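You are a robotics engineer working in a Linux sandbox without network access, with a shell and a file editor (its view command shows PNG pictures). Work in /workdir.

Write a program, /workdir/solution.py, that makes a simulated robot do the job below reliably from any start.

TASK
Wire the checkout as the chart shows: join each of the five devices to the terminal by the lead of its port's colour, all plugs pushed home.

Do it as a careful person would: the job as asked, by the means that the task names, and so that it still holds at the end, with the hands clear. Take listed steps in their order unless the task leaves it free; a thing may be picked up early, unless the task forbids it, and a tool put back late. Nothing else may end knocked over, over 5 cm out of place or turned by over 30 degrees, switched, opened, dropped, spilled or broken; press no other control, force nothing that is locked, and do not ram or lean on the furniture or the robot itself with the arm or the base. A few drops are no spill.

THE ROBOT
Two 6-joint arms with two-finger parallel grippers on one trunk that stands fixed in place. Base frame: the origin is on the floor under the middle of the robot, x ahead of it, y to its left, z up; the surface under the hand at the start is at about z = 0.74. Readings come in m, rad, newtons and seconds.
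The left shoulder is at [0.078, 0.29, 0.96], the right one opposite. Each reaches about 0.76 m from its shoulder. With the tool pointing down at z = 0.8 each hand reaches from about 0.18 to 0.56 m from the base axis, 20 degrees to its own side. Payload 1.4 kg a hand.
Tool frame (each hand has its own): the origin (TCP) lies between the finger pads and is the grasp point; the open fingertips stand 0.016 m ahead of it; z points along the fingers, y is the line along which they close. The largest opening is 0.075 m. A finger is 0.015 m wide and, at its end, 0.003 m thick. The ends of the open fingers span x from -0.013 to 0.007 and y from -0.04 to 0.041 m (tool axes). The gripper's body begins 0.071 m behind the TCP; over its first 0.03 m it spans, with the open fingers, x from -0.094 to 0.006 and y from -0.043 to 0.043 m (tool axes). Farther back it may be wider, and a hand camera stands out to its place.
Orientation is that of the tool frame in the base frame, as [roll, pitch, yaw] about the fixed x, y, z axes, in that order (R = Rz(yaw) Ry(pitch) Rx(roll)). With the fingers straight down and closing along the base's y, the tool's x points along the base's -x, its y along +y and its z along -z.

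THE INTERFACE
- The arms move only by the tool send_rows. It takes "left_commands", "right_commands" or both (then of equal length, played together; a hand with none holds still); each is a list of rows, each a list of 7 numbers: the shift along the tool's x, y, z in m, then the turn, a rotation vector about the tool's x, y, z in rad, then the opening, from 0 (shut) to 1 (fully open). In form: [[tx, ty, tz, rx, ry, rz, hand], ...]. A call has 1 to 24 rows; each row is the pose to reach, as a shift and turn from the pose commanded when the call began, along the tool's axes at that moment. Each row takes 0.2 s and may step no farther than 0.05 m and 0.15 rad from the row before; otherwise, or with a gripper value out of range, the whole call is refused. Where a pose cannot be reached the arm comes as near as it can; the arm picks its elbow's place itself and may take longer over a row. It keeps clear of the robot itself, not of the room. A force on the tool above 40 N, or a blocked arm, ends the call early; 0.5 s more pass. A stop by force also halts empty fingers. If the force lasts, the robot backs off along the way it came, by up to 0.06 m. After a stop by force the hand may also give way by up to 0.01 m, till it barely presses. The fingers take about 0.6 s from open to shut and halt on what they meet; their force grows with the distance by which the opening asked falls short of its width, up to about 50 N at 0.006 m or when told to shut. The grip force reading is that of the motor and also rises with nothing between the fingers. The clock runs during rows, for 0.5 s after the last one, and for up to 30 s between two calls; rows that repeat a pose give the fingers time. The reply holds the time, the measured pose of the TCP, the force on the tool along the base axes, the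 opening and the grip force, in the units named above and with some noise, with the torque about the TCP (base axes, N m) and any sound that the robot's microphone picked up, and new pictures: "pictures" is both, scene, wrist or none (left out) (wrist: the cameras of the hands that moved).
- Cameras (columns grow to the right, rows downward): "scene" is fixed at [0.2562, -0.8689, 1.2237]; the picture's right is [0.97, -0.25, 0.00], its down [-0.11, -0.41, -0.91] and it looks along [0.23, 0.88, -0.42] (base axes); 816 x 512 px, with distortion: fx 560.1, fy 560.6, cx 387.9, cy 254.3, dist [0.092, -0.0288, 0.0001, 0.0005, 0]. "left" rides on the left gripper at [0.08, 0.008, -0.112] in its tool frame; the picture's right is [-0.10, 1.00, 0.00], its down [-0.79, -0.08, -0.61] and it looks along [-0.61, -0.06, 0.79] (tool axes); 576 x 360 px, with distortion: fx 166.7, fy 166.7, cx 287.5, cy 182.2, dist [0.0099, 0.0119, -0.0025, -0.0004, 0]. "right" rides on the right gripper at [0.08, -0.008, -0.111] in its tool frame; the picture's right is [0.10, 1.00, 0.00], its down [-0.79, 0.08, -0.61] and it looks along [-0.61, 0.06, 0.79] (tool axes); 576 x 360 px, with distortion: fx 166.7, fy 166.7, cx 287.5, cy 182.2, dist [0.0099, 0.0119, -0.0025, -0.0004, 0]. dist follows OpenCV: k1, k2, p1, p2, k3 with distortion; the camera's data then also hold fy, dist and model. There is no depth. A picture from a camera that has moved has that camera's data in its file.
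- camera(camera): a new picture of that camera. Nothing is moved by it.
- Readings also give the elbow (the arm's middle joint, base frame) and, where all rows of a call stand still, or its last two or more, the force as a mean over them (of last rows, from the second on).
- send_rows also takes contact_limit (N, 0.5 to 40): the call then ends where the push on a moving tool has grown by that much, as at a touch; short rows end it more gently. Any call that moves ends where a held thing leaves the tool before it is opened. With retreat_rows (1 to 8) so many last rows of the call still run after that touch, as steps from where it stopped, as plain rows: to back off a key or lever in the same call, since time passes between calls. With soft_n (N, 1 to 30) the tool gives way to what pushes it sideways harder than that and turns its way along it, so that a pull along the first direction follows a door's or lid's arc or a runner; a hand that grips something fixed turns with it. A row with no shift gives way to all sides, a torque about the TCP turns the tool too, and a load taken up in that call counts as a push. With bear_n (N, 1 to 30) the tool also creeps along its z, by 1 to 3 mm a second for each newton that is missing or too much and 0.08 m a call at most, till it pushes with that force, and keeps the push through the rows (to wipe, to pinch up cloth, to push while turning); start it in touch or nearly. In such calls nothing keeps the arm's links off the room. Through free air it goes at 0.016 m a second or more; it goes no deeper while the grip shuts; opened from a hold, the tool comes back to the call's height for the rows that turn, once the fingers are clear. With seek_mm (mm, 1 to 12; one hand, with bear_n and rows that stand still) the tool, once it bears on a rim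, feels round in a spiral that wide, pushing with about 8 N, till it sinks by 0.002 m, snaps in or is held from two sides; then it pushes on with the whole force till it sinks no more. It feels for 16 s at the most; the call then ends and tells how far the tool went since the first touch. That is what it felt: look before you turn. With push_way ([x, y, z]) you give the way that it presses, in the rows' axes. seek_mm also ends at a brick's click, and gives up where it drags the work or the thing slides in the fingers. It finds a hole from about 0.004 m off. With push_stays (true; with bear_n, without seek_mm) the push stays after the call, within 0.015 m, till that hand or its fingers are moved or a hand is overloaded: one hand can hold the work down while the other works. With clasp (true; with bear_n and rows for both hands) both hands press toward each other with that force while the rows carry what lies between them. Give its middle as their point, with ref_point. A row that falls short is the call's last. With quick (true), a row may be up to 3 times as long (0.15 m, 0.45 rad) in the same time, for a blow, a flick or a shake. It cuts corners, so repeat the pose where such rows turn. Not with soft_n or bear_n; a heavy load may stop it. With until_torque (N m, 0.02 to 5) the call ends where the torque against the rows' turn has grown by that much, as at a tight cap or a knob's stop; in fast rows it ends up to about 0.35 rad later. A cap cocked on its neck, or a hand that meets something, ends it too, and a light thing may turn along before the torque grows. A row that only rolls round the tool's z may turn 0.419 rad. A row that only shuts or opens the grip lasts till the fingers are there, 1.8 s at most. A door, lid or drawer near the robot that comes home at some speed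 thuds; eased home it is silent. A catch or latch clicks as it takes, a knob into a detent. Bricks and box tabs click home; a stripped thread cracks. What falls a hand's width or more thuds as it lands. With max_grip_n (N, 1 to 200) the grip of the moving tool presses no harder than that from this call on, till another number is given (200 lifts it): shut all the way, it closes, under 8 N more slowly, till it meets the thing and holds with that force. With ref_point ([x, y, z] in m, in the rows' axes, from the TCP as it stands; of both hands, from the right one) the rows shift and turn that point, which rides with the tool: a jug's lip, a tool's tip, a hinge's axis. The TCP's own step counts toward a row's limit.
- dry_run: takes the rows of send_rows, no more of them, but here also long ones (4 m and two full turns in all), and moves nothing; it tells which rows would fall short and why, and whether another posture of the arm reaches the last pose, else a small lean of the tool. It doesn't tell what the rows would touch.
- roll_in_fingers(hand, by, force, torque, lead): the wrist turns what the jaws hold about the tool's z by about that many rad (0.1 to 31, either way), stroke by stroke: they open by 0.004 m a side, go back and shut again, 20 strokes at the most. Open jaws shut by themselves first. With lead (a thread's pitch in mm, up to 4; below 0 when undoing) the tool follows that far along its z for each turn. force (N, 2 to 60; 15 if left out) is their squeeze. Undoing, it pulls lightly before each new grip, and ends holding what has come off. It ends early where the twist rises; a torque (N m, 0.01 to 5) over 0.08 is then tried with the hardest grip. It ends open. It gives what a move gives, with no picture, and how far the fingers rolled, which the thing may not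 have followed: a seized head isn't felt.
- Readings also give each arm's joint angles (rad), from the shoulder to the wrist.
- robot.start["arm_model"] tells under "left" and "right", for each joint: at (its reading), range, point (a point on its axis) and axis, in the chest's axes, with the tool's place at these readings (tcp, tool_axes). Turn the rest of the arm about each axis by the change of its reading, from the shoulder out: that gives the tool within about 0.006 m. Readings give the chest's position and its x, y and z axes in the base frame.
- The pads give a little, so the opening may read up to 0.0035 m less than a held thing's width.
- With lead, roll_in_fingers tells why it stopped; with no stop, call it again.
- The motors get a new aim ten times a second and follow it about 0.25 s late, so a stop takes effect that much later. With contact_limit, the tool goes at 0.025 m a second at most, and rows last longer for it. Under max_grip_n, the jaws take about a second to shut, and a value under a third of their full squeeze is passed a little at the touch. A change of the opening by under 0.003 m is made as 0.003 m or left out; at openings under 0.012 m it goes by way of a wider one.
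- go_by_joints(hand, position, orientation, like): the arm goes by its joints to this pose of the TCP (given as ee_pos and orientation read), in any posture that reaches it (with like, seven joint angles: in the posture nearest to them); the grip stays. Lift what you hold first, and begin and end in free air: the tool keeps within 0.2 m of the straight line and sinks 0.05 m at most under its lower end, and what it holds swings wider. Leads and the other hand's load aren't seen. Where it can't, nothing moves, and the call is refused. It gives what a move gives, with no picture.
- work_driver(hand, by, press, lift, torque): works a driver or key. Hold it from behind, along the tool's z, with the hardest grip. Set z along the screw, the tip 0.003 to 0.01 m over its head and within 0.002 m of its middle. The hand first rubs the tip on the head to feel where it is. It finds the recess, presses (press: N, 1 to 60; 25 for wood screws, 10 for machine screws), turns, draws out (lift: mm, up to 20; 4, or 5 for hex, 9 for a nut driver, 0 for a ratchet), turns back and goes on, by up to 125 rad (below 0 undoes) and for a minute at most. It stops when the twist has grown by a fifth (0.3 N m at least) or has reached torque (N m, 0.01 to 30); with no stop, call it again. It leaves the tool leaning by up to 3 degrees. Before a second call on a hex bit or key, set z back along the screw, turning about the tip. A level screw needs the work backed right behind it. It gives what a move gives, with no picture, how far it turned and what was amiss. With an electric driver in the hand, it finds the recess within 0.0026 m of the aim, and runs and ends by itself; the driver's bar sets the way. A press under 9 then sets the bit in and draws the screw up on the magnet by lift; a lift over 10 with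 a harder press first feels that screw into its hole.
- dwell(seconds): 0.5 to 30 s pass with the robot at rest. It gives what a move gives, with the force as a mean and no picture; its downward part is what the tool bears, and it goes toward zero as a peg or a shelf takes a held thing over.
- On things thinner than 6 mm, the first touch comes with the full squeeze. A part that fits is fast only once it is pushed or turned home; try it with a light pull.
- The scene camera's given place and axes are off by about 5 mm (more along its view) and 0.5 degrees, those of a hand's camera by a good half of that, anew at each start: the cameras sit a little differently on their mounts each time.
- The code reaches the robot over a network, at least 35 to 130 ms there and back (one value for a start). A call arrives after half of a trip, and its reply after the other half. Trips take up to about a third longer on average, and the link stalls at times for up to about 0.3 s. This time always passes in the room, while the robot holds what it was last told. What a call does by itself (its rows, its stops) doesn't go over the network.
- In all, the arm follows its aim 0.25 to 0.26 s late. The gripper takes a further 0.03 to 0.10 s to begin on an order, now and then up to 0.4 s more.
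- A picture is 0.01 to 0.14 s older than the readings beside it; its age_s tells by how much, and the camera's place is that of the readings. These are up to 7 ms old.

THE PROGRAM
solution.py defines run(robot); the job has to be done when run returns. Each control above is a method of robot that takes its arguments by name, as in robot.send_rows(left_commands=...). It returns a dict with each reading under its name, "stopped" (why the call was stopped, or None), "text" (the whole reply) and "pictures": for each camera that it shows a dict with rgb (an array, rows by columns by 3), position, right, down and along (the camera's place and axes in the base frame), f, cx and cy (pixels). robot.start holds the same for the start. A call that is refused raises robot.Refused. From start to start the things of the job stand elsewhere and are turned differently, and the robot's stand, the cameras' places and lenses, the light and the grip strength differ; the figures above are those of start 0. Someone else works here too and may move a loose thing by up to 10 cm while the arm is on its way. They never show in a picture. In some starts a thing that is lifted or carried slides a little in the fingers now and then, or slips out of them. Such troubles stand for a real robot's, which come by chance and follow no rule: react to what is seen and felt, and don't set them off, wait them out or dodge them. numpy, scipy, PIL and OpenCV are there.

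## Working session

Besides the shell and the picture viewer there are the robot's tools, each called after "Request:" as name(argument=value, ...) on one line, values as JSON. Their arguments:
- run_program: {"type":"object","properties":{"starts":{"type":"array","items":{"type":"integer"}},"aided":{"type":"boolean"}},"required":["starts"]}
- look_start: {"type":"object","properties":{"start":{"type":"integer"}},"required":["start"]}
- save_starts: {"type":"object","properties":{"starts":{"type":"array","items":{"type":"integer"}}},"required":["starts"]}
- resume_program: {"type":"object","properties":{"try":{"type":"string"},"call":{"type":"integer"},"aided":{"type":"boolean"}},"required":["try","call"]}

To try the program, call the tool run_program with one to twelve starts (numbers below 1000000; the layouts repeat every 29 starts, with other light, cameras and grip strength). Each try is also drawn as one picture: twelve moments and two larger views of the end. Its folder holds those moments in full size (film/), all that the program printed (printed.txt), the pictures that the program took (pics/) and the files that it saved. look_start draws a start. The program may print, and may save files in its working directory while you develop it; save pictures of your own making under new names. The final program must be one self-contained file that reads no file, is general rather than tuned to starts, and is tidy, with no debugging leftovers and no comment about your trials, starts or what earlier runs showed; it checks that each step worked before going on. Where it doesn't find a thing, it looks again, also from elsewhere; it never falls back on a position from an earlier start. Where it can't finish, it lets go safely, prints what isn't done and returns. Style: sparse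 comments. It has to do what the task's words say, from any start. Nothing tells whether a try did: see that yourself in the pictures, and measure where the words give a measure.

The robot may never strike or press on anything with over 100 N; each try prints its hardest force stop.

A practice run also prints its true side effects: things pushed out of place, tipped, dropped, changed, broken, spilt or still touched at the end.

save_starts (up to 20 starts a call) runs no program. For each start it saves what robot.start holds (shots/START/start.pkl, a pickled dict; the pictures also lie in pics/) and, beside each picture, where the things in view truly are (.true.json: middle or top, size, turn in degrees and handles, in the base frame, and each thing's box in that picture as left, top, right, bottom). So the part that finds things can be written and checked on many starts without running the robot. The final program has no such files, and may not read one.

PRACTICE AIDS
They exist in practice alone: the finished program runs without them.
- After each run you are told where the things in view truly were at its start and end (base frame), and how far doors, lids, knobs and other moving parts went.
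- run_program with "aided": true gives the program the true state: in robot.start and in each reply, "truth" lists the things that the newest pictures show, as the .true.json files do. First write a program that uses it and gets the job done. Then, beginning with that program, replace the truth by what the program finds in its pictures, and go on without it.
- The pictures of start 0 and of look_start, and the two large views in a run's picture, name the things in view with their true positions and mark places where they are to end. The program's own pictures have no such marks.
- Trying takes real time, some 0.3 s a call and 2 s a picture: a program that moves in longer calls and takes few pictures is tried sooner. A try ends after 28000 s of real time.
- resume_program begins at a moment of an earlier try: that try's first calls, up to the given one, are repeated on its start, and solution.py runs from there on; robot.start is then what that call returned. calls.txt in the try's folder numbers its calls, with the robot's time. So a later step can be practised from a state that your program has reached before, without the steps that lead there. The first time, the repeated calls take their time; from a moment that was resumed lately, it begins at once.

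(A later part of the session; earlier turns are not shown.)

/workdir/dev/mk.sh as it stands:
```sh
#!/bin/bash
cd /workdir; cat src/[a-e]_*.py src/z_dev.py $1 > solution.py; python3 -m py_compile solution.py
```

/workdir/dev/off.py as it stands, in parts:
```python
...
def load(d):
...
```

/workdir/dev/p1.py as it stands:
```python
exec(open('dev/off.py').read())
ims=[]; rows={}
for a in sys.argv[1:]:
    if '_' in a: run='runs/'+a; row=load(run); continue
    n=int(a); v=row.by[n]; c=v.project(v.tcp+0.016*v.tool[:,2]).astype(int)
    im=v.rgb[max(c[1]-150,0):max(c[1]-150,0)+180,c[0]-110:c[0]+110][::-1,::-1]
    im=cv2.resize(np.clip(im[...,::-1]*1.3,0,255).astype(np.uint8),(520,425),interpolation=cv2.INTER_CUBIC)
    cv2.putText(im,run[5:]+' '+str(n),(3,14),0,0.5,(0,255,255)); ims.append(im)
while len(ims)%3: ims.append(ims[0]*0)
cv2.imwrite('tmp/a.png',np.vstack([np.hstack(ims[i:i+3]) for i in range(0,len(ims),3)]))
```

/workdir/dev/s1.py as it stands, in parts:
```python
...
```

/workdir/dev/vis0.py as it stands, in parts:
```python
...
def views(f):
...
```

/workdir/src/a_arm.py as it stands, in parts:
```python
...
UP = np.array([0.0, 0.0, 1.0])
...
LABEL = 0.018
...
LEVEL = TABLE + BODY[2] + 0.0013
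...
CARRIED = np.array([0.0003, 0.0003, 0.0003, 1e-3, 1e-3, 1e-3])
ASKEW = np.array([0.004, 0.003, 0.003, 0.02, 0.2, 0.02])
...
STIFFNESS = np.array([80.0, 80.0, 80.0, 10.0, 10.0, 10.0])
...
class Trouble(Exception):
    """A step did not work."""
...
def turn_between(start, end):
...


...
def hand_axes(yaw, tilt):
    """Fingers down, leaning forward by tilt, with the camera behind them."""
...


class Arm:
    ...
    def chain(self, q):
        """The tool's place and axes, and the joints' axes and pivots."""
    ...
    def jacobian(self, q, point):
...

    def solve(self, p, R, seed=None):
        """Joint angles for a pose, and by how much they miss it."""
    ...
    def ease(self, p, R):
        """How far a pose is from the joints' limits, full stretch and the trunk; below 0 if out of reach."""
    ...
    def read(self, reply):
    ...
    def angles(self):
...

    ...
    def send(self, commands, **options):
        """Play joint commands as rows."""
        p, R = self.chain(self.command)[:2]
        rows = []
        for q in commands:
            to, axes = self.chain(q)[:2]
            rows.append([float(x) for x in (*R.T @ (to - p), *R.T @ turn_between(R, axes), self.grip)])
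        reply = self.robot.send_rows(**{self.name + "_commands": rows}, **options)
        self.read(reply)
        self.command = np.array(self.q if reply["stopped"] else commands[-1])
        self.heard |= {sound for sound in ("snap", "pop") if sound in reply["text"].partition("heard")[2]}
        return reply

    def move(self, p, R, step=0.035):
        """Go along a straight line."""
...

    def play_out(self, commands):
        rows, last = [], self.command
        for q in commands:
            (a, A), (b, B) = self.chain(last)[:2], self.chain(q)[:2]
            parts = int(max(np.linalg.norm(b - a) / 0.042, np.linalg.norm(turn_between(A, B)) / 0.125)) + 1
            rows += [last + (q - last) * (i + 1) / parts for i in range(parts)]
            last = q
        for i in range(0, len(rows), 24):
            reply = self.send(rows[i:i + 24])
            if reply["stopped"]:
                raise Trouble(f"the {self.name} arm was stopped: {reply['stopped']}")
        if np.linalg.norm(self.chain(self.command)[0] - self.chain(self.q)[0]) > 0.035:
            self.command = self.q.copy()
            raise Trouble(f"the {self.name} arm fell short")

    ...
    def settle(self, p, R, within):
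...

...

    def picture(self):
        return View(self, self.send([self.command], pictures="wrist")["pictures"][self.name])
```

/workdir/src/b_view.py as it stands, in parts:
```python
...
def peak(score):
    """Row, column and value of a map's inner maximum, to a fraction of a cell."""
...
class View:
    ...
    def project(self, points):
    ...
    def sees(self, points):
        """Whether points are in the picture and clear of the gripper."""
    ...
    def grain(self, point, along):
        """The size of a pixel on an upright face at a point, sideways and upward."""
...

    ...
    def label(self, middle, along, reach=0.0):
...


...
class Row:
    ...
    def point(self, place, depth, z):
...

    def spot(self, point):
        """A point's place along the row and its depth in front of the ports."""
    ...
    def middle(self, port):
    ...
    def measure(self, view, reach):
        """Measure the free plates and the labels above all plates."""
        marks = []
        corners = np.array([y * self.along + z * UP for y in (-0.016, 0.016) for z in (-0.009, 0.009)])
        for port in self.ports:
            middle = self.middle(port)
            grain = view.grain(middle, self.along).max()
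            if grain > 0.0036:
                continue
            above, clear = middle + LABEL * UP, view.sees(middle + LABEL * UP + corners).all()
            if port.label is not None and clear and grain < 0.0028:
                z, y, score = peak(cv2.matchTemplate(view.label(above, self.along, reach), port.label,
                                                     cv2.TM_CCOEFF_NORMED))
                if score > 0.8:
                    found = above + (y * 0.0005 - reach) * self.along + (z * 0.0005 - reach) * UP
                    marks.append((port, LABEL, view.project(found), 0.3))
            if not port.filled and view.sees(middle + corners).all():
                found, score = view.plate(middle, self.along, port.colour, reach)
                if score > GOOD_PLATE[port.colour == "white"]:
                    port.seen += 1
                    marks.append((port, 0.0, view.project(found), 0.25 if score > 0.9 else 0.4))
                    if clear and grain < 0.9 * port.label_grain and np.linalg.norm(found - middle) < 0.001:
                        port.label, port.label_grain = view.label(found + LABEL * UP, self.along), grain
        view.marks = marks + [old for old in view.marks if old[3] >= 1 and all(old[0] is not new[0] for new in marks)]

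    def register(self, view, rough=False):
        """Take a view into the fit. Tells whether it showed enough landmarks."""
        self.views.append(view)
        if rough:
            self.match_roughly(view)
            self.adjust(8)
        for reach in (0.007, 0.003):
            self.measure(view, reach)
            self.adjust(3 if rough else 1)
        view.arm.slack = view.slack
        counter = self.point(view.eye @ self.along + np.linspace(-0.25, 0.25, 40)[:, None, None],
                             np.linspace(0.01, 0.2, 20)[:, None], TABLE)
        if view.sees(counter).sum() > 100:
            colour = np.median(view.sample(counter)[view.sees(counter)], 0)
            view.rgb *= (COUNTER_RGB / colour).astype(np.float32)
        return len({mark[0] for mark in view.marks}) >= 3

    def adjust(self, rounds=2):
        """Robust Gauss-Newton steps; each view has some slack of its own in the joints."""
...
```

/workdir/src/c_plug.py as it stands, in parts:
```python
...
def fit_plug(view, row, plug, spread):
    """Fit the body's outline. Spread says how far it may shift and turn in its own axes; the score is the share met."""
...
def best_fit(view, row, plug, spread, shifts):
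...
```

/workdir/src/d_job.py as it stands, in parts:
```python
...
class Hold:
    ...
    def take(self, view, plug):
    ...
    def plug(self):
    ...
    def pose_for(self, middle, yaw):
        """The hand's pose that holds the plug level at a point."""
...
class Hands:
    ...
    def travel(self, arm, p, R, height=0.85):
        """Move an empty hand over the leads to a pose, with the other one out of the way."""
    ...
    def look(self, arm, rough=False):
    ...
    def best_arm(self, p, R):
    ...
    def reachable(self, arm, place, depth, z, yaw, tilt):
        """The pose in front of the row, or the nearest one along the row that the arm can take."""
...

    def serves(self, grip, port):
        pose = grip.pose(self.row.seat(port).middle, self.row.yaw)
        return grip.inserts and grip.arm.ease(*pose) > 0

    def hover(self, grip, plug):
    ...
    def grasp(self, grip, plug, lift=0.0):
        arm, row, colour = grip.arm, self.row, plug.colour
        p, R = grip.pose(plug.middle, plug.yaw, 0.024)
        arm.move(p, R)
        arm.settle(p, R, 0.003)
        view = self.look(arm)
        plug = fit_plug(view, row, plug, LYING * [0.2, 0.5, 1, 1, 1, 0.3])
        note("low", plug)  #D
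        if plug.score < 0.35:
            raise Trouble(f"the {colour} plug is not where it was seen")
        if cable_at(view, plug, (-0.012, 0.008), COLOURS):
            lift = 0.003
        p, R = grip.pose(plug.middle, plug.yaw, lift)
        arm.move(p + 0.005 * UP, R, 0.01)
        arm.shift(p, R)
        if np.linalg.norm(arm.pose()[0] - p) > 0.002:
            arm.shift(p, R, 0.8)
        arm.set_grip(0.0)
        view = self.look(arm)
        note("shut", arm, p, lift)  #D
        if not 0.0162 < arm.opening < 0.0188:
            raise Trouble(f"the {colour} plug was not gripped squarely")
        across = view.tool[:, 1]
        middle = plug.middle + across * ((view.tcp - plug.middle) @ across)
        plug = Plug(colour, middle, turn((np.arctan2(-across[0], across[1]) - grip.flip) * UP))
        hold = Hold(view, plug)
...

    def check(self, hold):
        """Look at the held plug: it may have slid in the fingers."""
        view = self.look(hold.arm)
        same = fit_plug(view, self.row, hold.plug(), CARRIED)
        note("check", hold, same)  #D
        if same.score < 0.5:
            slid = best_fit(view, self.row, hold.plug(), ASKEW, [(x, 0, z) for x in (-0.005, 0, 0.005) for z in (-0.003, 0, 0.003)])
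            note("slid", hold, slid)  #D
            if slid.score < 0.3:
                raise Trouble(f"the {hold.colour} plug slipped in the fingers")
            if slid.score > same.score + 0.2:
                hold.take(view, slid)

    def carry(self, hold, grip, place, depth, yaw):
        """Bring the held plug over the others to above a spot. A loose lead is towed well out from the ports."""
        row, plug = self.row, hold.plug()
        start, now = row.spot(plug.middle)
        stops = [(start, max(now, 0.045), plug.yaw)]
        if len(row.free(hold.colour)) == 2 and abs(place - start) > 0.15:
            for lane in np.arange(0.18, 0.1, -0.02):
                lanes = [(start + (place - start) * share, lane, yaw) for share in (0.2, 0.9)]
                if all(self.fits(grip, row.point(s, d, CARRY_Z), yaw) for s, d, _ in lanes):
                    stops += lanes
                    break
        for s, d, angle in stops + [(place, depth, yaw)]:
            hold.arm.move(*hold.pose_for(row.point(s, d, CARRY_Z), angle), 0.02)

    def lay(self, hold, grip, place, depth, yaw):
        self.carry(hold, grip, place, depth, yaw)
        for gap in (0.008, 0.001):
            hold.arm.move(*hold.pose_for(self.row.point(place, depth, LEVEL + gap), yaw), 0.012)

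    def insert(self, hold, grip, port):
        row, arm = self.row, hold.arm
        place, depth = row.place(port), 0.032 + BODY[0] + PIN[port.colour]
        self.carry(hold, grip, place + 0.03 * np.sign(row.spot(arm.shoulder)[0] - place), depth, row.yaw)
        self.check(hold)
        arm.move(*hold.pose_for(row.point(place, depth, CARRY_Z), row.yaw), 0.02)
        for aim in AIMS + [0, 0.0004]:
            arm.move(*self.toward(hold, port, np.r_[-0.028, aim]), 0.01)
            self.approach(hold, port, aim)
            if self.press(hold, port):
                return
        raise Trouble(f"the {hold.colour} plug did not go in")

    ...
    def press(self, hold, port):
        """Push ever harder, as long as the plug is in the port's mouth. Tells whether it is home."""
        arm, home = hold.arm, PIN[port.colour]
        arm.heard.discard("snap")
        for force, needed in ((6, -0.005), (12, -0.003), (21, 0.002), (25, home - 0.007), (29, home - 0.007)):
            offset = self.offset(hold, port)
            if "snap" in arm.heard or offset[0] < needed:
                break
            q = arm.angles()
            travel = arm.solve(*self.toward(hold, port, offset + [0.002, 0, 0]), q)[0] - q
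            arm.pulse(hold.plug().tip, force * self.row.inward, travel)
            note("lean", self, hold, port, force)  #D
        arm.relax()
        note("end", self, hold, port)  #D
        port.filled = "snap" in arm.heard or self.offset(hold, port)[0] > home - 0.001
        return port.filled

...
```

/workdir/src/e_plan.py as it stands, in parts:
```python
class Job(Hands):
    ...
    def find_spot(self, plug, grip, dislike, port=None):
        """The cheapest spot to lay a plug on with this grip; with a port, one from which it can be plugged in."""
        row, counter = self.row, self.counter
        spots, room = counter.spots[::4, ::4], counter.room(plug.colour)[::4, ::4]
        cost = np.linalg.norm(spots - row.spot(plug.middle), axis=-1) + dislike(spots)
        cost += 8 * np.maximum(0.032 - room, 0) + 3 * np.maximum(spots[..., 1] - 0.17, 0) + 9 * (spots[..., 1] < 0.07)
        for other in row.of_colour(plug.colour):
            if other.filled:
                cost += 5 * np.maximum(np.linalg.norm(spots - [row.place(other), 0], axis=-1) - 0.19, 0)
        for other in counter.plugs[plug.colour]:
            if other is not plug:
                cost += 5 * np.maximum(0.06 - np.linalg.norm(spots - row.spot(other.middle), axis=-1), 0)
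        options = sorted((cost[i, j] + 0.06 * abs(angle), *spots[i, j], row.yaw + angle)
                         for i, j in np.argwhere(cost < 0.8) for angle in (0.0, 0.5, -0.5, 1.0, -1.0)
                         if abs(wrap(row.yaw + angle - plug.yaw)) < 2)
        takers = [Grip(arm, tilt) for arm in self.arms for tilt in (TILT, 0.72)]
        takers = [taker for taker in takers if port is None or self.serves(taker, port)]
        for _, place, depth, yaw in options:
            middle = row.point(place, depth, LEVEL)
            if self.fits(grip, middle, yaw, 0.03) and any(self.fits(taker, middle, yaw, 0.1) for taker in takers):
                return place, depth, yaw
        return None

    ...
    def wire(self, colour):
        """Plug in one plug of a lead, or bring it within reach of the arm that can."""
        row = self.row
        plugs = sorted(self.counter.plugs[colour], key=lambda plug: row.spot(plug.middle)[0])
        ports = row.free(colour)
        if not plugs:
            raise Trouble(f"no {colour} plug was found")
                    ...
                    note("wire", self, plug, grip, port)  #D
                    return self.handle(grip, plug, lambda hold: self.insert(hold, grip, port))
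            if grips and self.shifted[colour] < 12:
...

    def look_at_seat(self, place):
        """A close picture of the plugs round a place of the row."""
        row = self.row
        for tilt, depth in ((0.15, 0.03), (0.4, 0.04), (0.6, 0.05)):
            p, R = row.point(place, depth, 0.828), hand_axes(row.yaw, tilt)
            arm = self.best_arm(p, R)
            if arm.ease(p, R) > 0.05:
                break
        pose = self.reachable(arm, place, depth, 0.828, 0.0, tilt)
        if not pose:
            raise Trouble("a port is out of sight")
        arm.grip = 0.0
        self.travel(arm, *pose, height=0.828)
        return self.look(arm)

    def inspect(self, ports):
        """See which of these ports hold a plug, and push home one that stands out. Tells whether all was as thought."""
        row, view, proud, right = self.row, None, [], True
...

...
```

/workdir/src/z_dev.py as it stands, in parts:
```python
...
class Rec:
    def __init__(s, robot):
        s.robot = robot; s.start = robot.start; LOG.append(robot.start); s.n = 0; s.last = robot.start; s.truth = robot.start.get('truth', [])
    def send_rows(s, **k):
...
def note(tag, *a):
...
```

```bash
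cd /workdir; python3 dev/p1.py 021_start1 229 231 236 021_start4 414 421 426; python3 - <<'E'
exec(open('dev/off.py').read())
row=load('runs/021_start4')
for r in row.log[1:]:
    if 412<=r['call']<=428: print(r['call'],r['right_ee_pos'],r['right_force'],r['right_joint angles'],r['right_elbow'],[l for l in r['text'].split('\n') if not l.startswith(('t:','left','right','chest','stops so'))])
v=row.by[426]; print(v.eye, v.tcp, row.arms[1].limits.T)
row=load('runs/021_start1')
for r in row.log[1:]:
    if r['call'] in (229,231,235,236,237,238,240): print(r['call'],[(t['centre'],t['yaw'],t['tilt']) for t in r['truth'] if t['name']=='red plug'])
E
```

```text
412 [0.3445, 0.1153, 0.862] [-3.2, -9.8, -0.6] [1.073, 0.754, 0.0, 1.295, 0.78, 2.115, 1.126] [0.156, -0.1239, 1.1521] []
413 [0.3419, 0.1185, 0.8334] [-1.0, -5.2, 0.5] [1.08, 0.817, 0.0, 1.293, 0.747, 2.112, 1.134] [0.1599, -0.113, 1.1409] []
414 [0.3419, 0.1185, 0.8335] [-2.7, -5.6, -0.3] [1.08, 0.817, 0.0, 1.293, 0.749, 2.112, 1.134] [0.1599, -0.113, 1.1409] []
415 [0.3459, 0.128, 0.7925] [-1.7, -2.7, 1.9] [1.077, 0.892, 0.0, 1.332, 0.604, 2.096, 1.136] [0.167, -0.101, 1.126] []
416 [0.3384, 0.1174, 0.7794] [1.6, 3.5, 0.7] [1.08, 0.892, 0.0, 1.382, 0.588, 2.094, 1.145] [0.1659, -0.1009, 1.1261] []
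417 [0.3378, 0.1178, 0.7799] [1.2, -0.3, -1.6] [1.082, 0.892, 0.0, 1.381, 0.59, 2.096, 1.145] [0.1659, -0.1009, 1.1261] []
418 [0.3381, 0.1173, 0.7804] [1.0, 1.6, -1.9] [1.08, 0.89, 0.0, 1.381, 0.592, 2.096, 1.145] [0.1659, -0.1009, 1.1261] []
419 [0.3385, 0.1185, 0.7834] [-1.7, -3.5, -1.3] [1.08, 0.885, 0.0, 1.379, 0.593, 2.096, 1.145] [0.1661, -0.1019, 1.1271] []
420 [0.3396, 0.1196, 0.7871] [3.1, 5.7, -2.4] [1.08, 0.878, 0.0, 1.377, 0.593, 2.096, 1.145] [0.1652, -0.1029, 1.1289] []
421 [0.3394, 0.1197, 0.787] [0.4, 2.3, -1.7] [1.08, 0.878, 0.0, 1.377, 0.593, 2.096, 1.145] [0.1652, -0.1029, 1.1289] []
422 [0.3444, 0.1282, 0.7864] [-0.5, -2.5, 2.5] [1.08, 0.881, 0.0, 1.386, 0.538, 2.098, 1.145] [0.165, -0.1029, 1.128] []
423 [0.3443, 0.1238, 0.775] [-5.3, -9.0, 6.6] [1.079, 0.909, 0.0, 1.375, 0.546, 2.105, 1.147] [0.168, -0.099, 1.122] []
424 [0.3443, 0.1238, 0.7743] [-5.1, -5.2, 8.9] [1.08, 0.915, 0.0, 1.372, 0.548, 2.11, 1.145] [0.1681, -0.0979, 1.1211] []
425 [0.3443, 0.1227, 0.7716] [-2.2, -1.9, 8.4] [1.08, 0.92, 0.0, 1.374, 0.546, 2.115, 1.145] [0.1681, -0.0971, 1.12] []
426 [0.3445, 0.1227, 0.7716] [-0.8, -1.6, 7.7] [1.08, 0.92, 0.0, 1.374, 0.545, 2.115, 1.145] [0.1681, -0.0971, 1.12] []
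427 [0.3385, 0.1089, 0.7869] [-1.0, -0.8, -2.7] [1.079, 0.897, 0.0, 1.332, 0.686, 2.117, 1.147] [0.167, -0.101, 1.125] []
428 [0.3307, 0.0678, 0.8274] [3.6, 7.1, -1.5] [1.04, 0.579, 0.0, 1.749, 0.412, 2.07, 0.995] [0.143, -0.1582, 1.1811] []
[0.2082 0.1186 0.8155] [0.3436 0.1125 0.7699] [[-2.5831 -1.5359  0.0349 -1.5359  0.0349 -2.0595]
 [ 3.0194  2.0595  3.0543  1.5359  3.1067  2.0595]]
229 [([0.384, 0.029, 0.75], -90.0, 93), ([0.403, -0.073, 0.748], -103.0, 90)]
231 [([0.384, 0.029, 0.75], -90.0, 93), ([0.403, -0.073, 0.748], -103.0, 90)]
235 [([0.385, 0.027, 0.752], -87.0, 95), ([0.403, -0.073, 0.748], -101.0, 90)]
236 [([0.385, 0.027, 0.752], -87.0, 95), ([0.403, -0.073, 0.748], -101.0, 90)]
237 [([0.353, 0.025, 0.752], -86.0, 96), ([0.402, -0.073, 0.748], -88.0, 90)]
238 [([0.344, 0.029, 0.795], -87.0, 94), ([0.402, -0.072, 0.748], -87.0, 90)]
240 [([0.46, 0.169, 0.811], -90.0, 95), ([0.412, 0.037, 0.748], -124.0, 90)]
```

View /workdir/tmp/a.png

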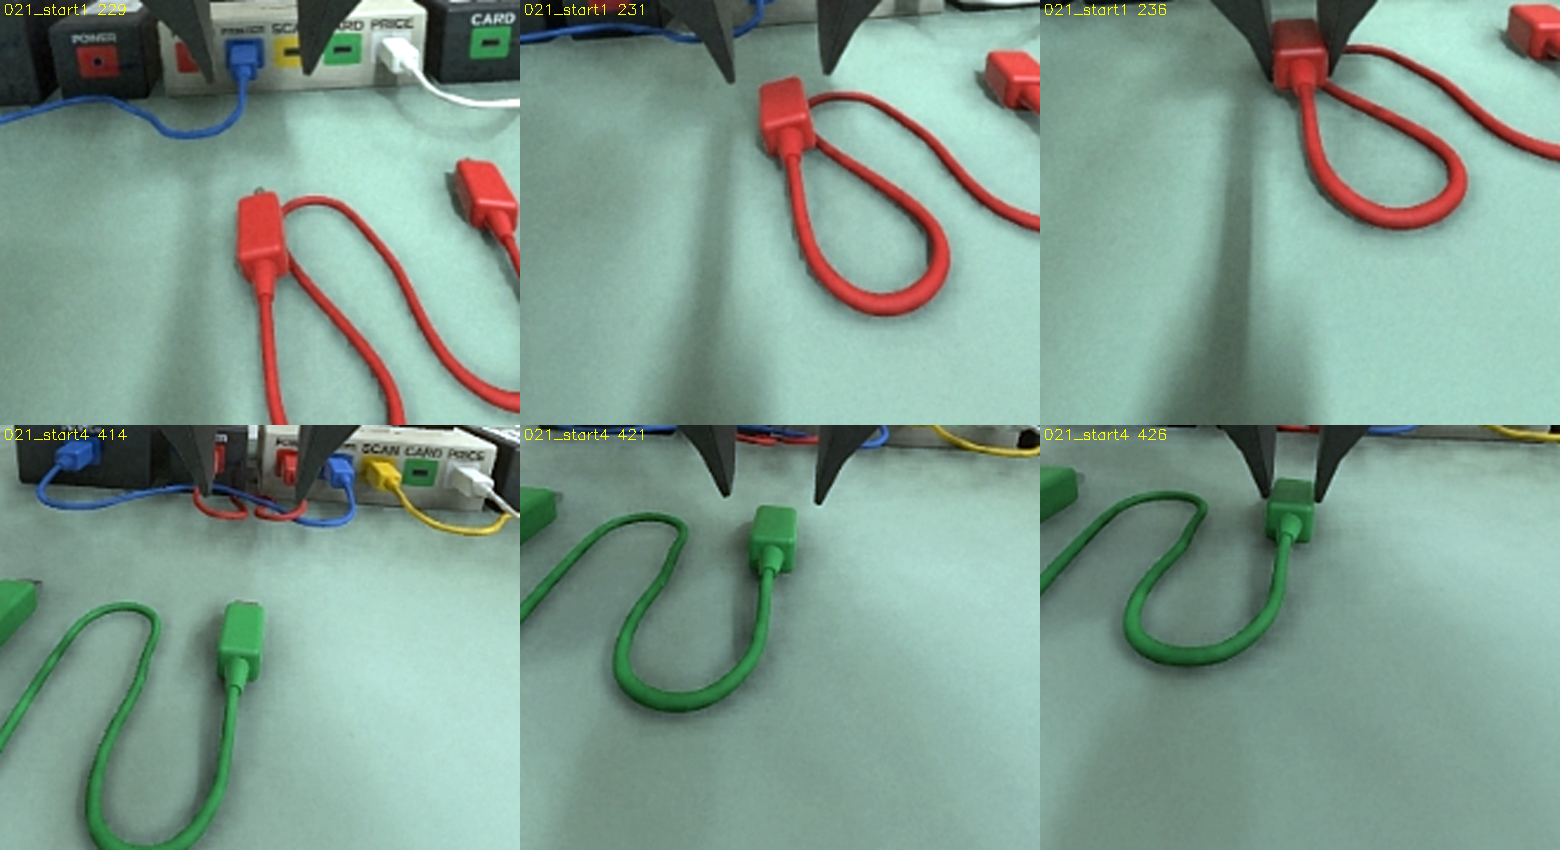

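```bash
cd /workdir; cat > dev/l1.py <<'E'
exec(open('dev/off.py').read())
for run in sys.argv[1:]:
    row=load(run); out={k:[] for k in (0,0.6,0.9)}
    for port in row.ports:
        # recover the template's grain
        best=min((v for v in row.views),key=lambda v:abs(v.grain(row.middle(port),row.along).max()-port.label_grain)); port.g=best.grain(row.middle(port),row.along)
    corners=np.array([y*row.along+z*UP for y in (-0.016,0.016) for z in (-0.009,0.009)])
    for v in row.views[12:]:
        if len(v.marks)<3: continue
        for port in row.ports:
            m=row.middle(port); g=v.grain(m,row.along); above=m+LABEL*UP
            if g.max()>0.0036 or not v.sees(above+corners).all(): continue
            for k in out:
                s=k*np.sqrt(np.maximum(g**2-port.g**2,0))/0.0005
                T=ndimage.gaussian_filter(port.label,s[::-1],mode='nearest')
                z,y,score=peak(cv2.matchTemplate(v.label(above,row.along,0.007),T,cv2.TM_CCOEFF_NORMED))
                f=above+(y*0.0005-0.007)*row.along+(z*0.0005-0.007)*UP
                out[k].append((g.max(),score,np.linalg.norm(v.project(f)-v.project(above)),port.filled))
    for k,x in out.items():
        x=np.array(x); print(run,k)
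        for lo,hi in ((0,.0015),(.0015,.002),(.002,.0028),(.0028,.0036)):
            y=x[(x[:,0]>=lo)&(x[:,0]<hi)]
            print('  ',lo,len(y),' '.join('%.2f: n%d med%.2f bad%d |'%(t,(y[:,1]>t).sum(),np.median(y[y[:,1]>t,2]) if (y[:,1]>t).any() else 0,(y[y[:,1]>t,2]>1).sum()) for t in (0.65,0.72,0.8,0.87)))
E
python3 dev/l1.py runs/021_start0 runs/021_start4; python3 dev/s1.py runs/021_start4 493 495 497 501 503 505
```

```text
runs/021_start0 0
   0 208 0.65: n208 med0.18 bad0 | 0.72: n203 med0.17 bad0 | 0.80: n191 med0.17 bad0 | 0.87: n157 med0.17 bad0 |
   0.0015 43 0.65: n42 med0.20 bad0 | 0.72: n39 med0.19 bad0 | 0.80: n31 med0.14 bad0 | 0.87: n19 med0.12 bad0 |
   0.002 142 0.65: n138 med0.15 bad0 | 0.72: n126 med0.15 bad0 | 0.80: n96 med0.13 bad0 | 0.87: n58 med0.13 bad0 |
   0.0028 75 0.65: n74 med0.33 bad4 | 0.72: n61 med0.31 bad1 | 0.80: n47 med0.33 bad0 | 0.87: n24 med0.34 bad0 |
runs/021_start0 0.6
   0 208 0.65: n208 med0.18 bad1 | 0.72: n207 med0.18 bad1 | 0.80: n203 med0.18 bad1 | 0.87: n176 med0.17 bad0 |
   0.0015 43 0.65: n43 med0.20 bad3 | 0.72: n43 med0.20 bad3 | 0.80: n40 med0.18 bad3 | 0.87: n33 med0.17 bad0 |
   0.002 142 0.65: n142 med0.15 bad5 | 0.72: n142 med0.15 bad5 | 0.80: n142 med0.15 bad5 | 0.87: n129 med0.14 bad2 |
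   0.0028 75 0.65: n75 med0.33 bad7 | 0.72: n75 med0.33 bad7 | 0.80: n75 med0.33 bad7 | 0.87: n71 med0.30 bad6 |
runs/021_start0 0.9
   0 208 0.65: n208 med0.18 bad8 | 0.72: n207 med0.18 bad7 | 0.80: n201 med0.18 bad7 | 0.87: n176 med0.17 bad4 |
   0.0015 43 0.65: n43 med0.22 bad4 | 0.72: n42 med0.21 bad4 | 0.80: n40 med0.20 bad4 | 0.87: n35 med0.20 bad1 |
   0.002 142 0.65: n142 med0.17 bad8 | 0.72: n142 med0.17 bad8 | 0.80: n139 med0.17 bad7 | 0.87: n108 med0.17 bad4 |
   0.0028 75 0.65: n75 med0.27 bad10 | 0.72: n75 med0.27 bad10 | 0.80: n73 med0.27 bad9 | 0.87: n53 med0.26 bad7 |
runs/021_start4 0
   0 184 0.65: n183 med0.14 bad0 | 0.72: n181 med0.14 bad0 | 0.80: n169 med0.13 bad0 | 0.87: n139 med0.13 bad0 |
   0.0015 113 0.65: n109 med0.13 bad0 | 0.72: n102 med0.13 bad0 | 0.80: n85 med0.12 bad0 | 0.87: n49 med0.10 bad0 |
   0.002 118 0.65: n107 med0.13 bad0 | 0.72: n98 med0.13 bad0 | 0.80: n77 med0.11 bad0 | 0.87: n37 med0.11 bad0 |
   0.0028 55 0.65: n45 med0.16 bad0 | 0.72: n43 med0.16 bad0 | 0.80: n37 med0.16 bad0 | 0.87: n17 med0.16 bad0 |
runs/021_start4 0.6
   0 184 0.65: n184 med0.15 bad0 | 0.72: n183 med0.15 bad0 | 0.80: n180 med0.14 bad0 | 0.87: n151 med0.14 bad0 |
   0.0015 113 0.65: n113 med0.15 bad0 | 0.72: n112 med0.15 bad0 | 0.80: n107 med0.14 bad0 | 0.87: n80 med0.13 bad0 |
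   0.002 118 0.65: n118 med0.16 bad0 | 0.72: n114 med0.17 bad0 | 0.80: n109 med0.16 bad0 | 0.87: n93 med0.15 bad0 |
   0.0028 55 0.65: n50 med0.23 bad0 | 0.72: n50 med0.23 bad0 | 0.80: n50 med0.23 bad0 | 0.87: n44 med0.23 bad0 |
runs/021_start4 0.9
   0 184 0.65: n184 med0.15 bad0 | 0.72: n184 med0.15 bad0 | 0.80: n178 med0.14 bad0 | 0.87: n147 med0.14 bad0 |
   0.0015 113 0.65: n113 med0.16 bad1 | 0.72: n110 med0.15 bad1 | 0.80: n101 med0.15 bad0 | 0.87: n76 med0.15 bad0 |
   0.002 118 0.65: n113 med0.24 bad2 | 0.72: n112 med0.24 bad2 | 0.80: n102 med0.24 bad1 | 0.87: n76 med0.17 bad1 |
   0.0028 55 0.65: n50 med0.25 bad0 | 0.72: n50 med0.25 bad0 | 0.80: n47 med0.24 bad0 | 0.87: n36 med0.26 bad0 |
```

View /workdir/tmp/a.png

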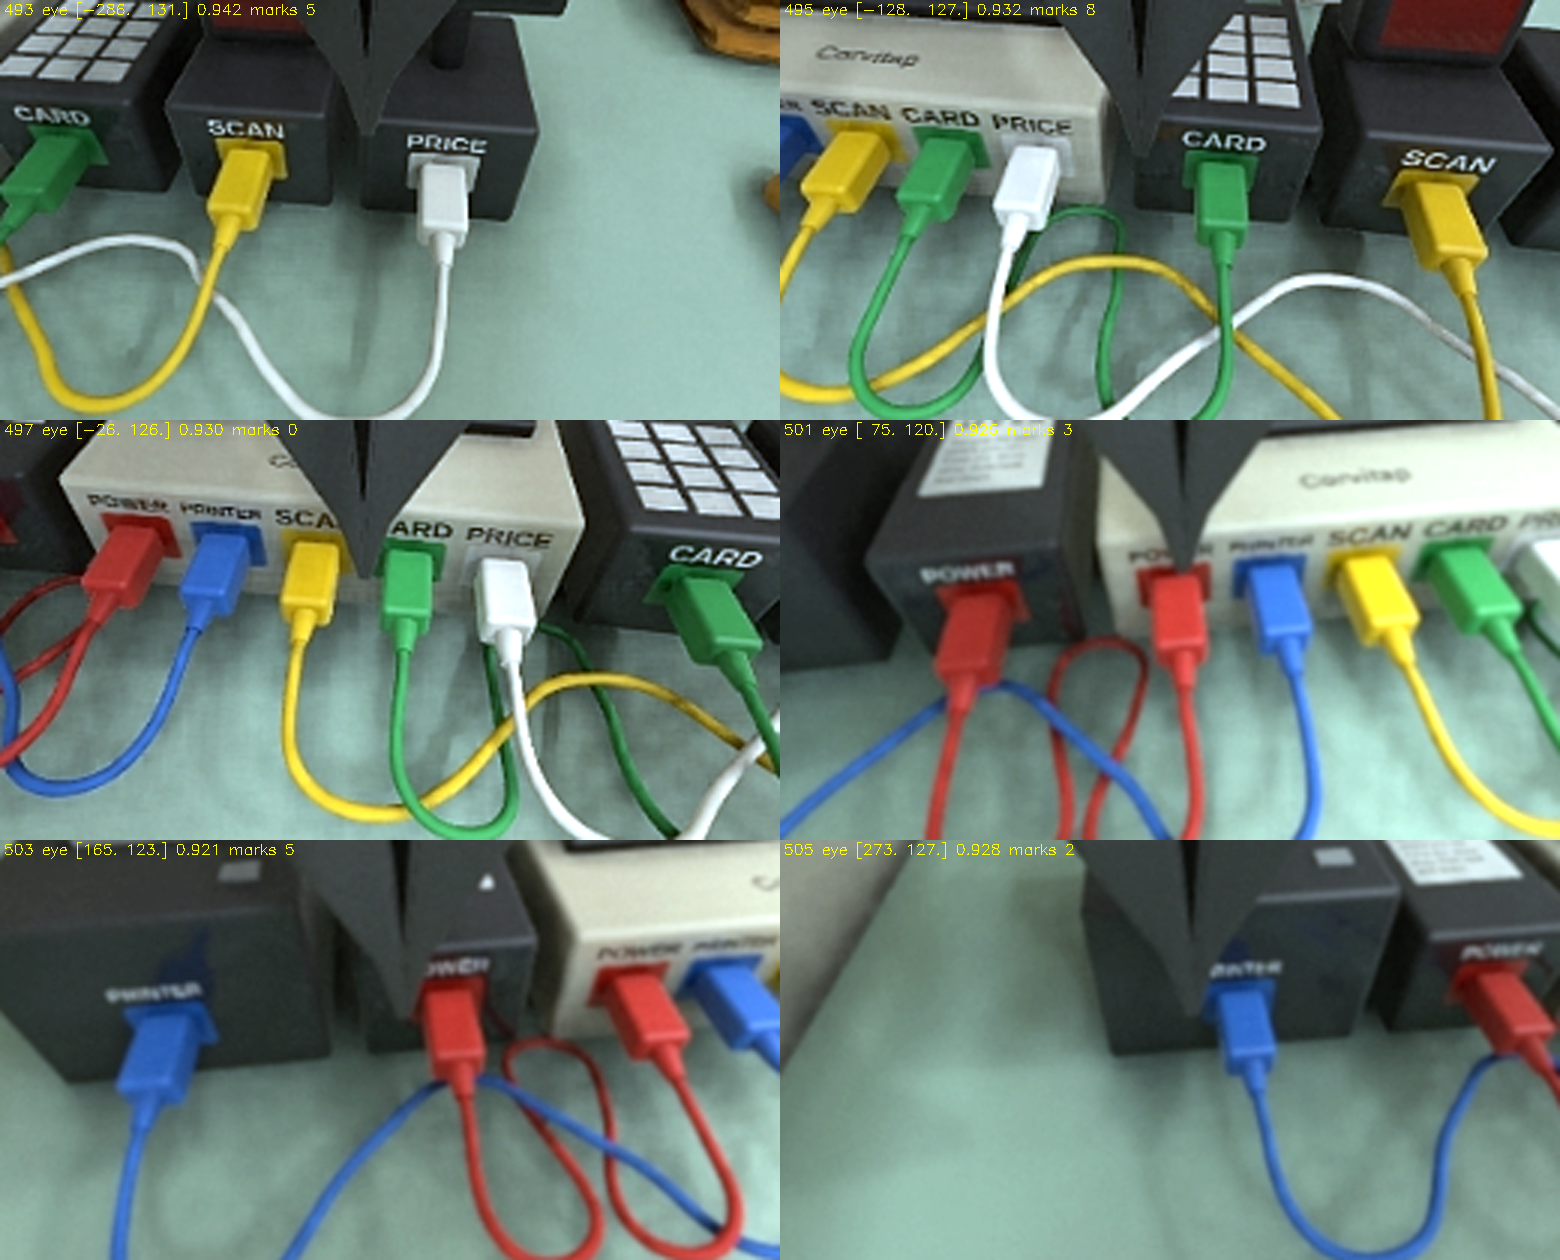

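```bash
cd /workdir; cat > dev/ed.py <<'E'
def sub(f,a,b):
    s=open(f).read(); assert s.count(a)==1,(f,a,s.count(a)); open(f,'w').write(s.replace(a,b))
def cut(f,a,b,new):
    s=open(f).read(); i=s.index(a); j=s.index(b,i) if b else len(s); open(f,'w').write(s[:i]+new+s[j:])
A='src/a_arm.py'; B='src/b_view.py'; C='src/c_plug.py'; D='src/d_job.py'; E='src/e_plan.py'; Z='src/z_dev.py'
E
python3 - <<'X'
exec(open('dev/ed.py').read())
sub(A,'''        reply = self.robot.send_rows(**{self.name + "_commands": rows}, **options)
''','''        try:
            reply = self.robot.send_rows(**{self.name + "_commands": rows}, **options)
        except self.robot.Refused as refusal:
            raise Trouble(f"a move was refused: {refusal}")
''')
cut(A,"    def play_out(self","    def picture(self",'''    def spaced(self, commands):
        """Commands with as many more between them as the rows' limits ask for."""
        rows, last = [], self.command
        for q in commands:
            (a, A), (b, B) = self.chain(last)[:2], self.chain(q)[:2]
            parts = int(max(np.linalg.norm(b - a) / 0.042, np.linalg.norm(turn_between(A, B)) / 0.125)) + 1
            rows += [last + (q - last) * (i + 1) / parts for i in range(parts)]
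            last = q
        return rows

    def play_out(self, commands):
        rows = self.spaced(commands)
        for i in range(0, len(rows), 24):
            reply = self.send(rows[i:i + 24])
            if reply["stopped"]:
                raise Trouble(f"the {self.name} arm was stopped: {reply['stopped']}")
        if np.linalg.norm(self.chain(self.command)[0] - self.chain(self.q)[0]) > 0.035:
            self.relax()
            raise Trouble(f"the {self.name} arm fell short")

    def relax(self):
        self.send(self.spaced([self.q])[:24])

    def shift(self, p, R, gain=0.85):
        """One small correction toward a pose."""
        q = self.angles()
        self.play_out([self.command + gain * (self.solve(p, R, q)[0] - q)])

    def lower(self, p, R):
        """Come down to a pose from just above it, in steps that correct the drift. Gives the miss."""
        for gap in (0.02, 0.013, 0.007, 0.003, 0, 0, 0, 0, 0):
            miss = self.pose()[0] - p
            if np.linalg.norm(miss) < 0.002:
                break
            if miss[2] > gap or not gap:
                self.shift(p + gap * UP, R)
        return self.pose()[0] - p

    def pulse(self, point, force, travel):
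        """Push at a point by the joints' springs. The force rises and falls again within one call."""
        lag = self.jacobian(self.angles(), point)[:3].T @ force / STIFFNESS
        low, high = (self.q + travel + share * lag for share in (2.5 / np.linalg.norm(force), 1))
        rows = self.spaced([low, (low + high) / 2, high, high, high, (low + high) / 2, low])
        self.send(rows[:24])

    def set_grip(self, width):
        self.grip = width / 0.075
        self.play_out([self.q] * 3)

''')
sub(B,"if score > 0.8:","if score > 0.72:")
sub(B,'''            self.measure(view, reach)
            self.adjust(3 if rough else 1)
''','''            self.measure(view, reach)
            if len(view.marks) < 3 and reach > 0.005:
                self.measure(view, 2 * reach)
            self.adjust(3 if rough else 1)
''')
sub(D,'''    def serves(self, grip, port):''','''    def serves(self, grip, port, margin=0.0):''')
sub(D,"grip.arm.ease(*pose) > 0\n","grip.arm.ease(*pose) > margin\n")
sub(E,"self.serves(taker, port)]","self.serves(taker, port, 0.02)]")
sub(D,'''        p, R = grip.pose(plug.middle, plug.yaw, 0.024)
        arm.move(p, R)
        arm.settle(p, R, 0.003)
''','''        arm.move(*grip.pose(plug.middle, plug.yaw, 0.032))
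''')
cut(D,"        p, R = grip.pose(plug.middle, plug.yaw, lift)\n        arm.move","        arm.set_grip(0.0)",'''        p, R = grip.pose(plug.middle, plug.yaw, lift)  #D
        if np.linalg.norm(arm.lower(*grip.pose(plug.middle, plug.yaw, lift))) > 0.006:
            raise Trouble(f"the fingers did not get round the {colour} plug")
''')
cut(D,"    def check(self, hold)","    def carry(self",'''    def check(self, hold):
        """Look at the held plug. Tells whether it is still where it was in the fingers."""
        view = self.look(hold.arm)
        same = fit_plug(view, self.row, hold.plug(), CARRIED)
        note("check", hold, same)  #D
        if same.score > 0.6:
            return True
        shifts = [(x, 0, z) for x in (-0.005, 0, 0.005) for z in (-0.003, 0, 0.003)]
        slid = best_fit(view, self.row, hold.plug(), ASKEW, shifts)
        note("slid", hold, slid)  #D
        if slid.score > same.score + 0.25:
            hold.take(view, slid)
            return False
        return same.score > 0.25

''')
sub(D,'''        for gap in (0.008, 0.001):
            hold.arm.move(*hold.pose_for(self.row.point(place, depth, LEVEL + gap), yaw), 0.012)
''','''        p, R = hold.pose_for(self.row.point(place, depth, LEVEL), yaw)
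        hold.arm.move(p + 0.02 * UP, R, 0.012)
        hold.arm.lower(p, R)
''')
sub(D,'''    def insert(self, hold, grip, port):''','''    def insert(self, hold, grip, port, fussy=False):''')
sub(D,'''        self.check(hold)
''','''        if not self.check(hold) and fussy:
            raise Trouble(f"the {hold.colour} plug is askew in the fingers")
''')
sub(D,"(21, 0.002), (25, home - 0.007), (29, home - 0.007)","(22, 0.002), (26, home - 0.007), (30, home - 0.007)")
sub(E,"lambda hold: self.insert(hold, grip, port))","lambda hold: self.insert(hold, grip, port, self.failures[colour] % 3 < 2))")
cut(E,"    def look_at_seat","    def inspect",'''    def look_at_seat(self, place):
        """A close picture of the plugs round a place of the row, with landmarks if that can be had."""
        row, view = self.row, None
        for tilt, depth, near in ((0.15, 0.03, 0.01), (0.4, 0.045, 0.01), (0.6, 0.06, 0.04), (0.6, 0.07, 0.3)):
            arm = self.best_arm(row.point(place, depth, 0.832), hand_axes(row.yaw, tilt))
            pose = self.reachable(arm, place, depth, 0.832, 0.0, tilt)
            if pose and abs(row.spot(pose[0])[0] - place) < near:
                arm.grip = 0.0
                self.travel(arm, *pose, height=0.832)
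                view = self.look(arm)
                if len(view.marks) >= 2:
                    break
        if view is None:
            raise Trouble("a port is out of sight")
        return view

''')
sub(Z,"s.robot = robot;","s.robot = robot; s.Refused = robot.Refused;")
X
dev/mk.sh dev/m.py; grep -n "settle" src/*
```

```text
(no output)
```

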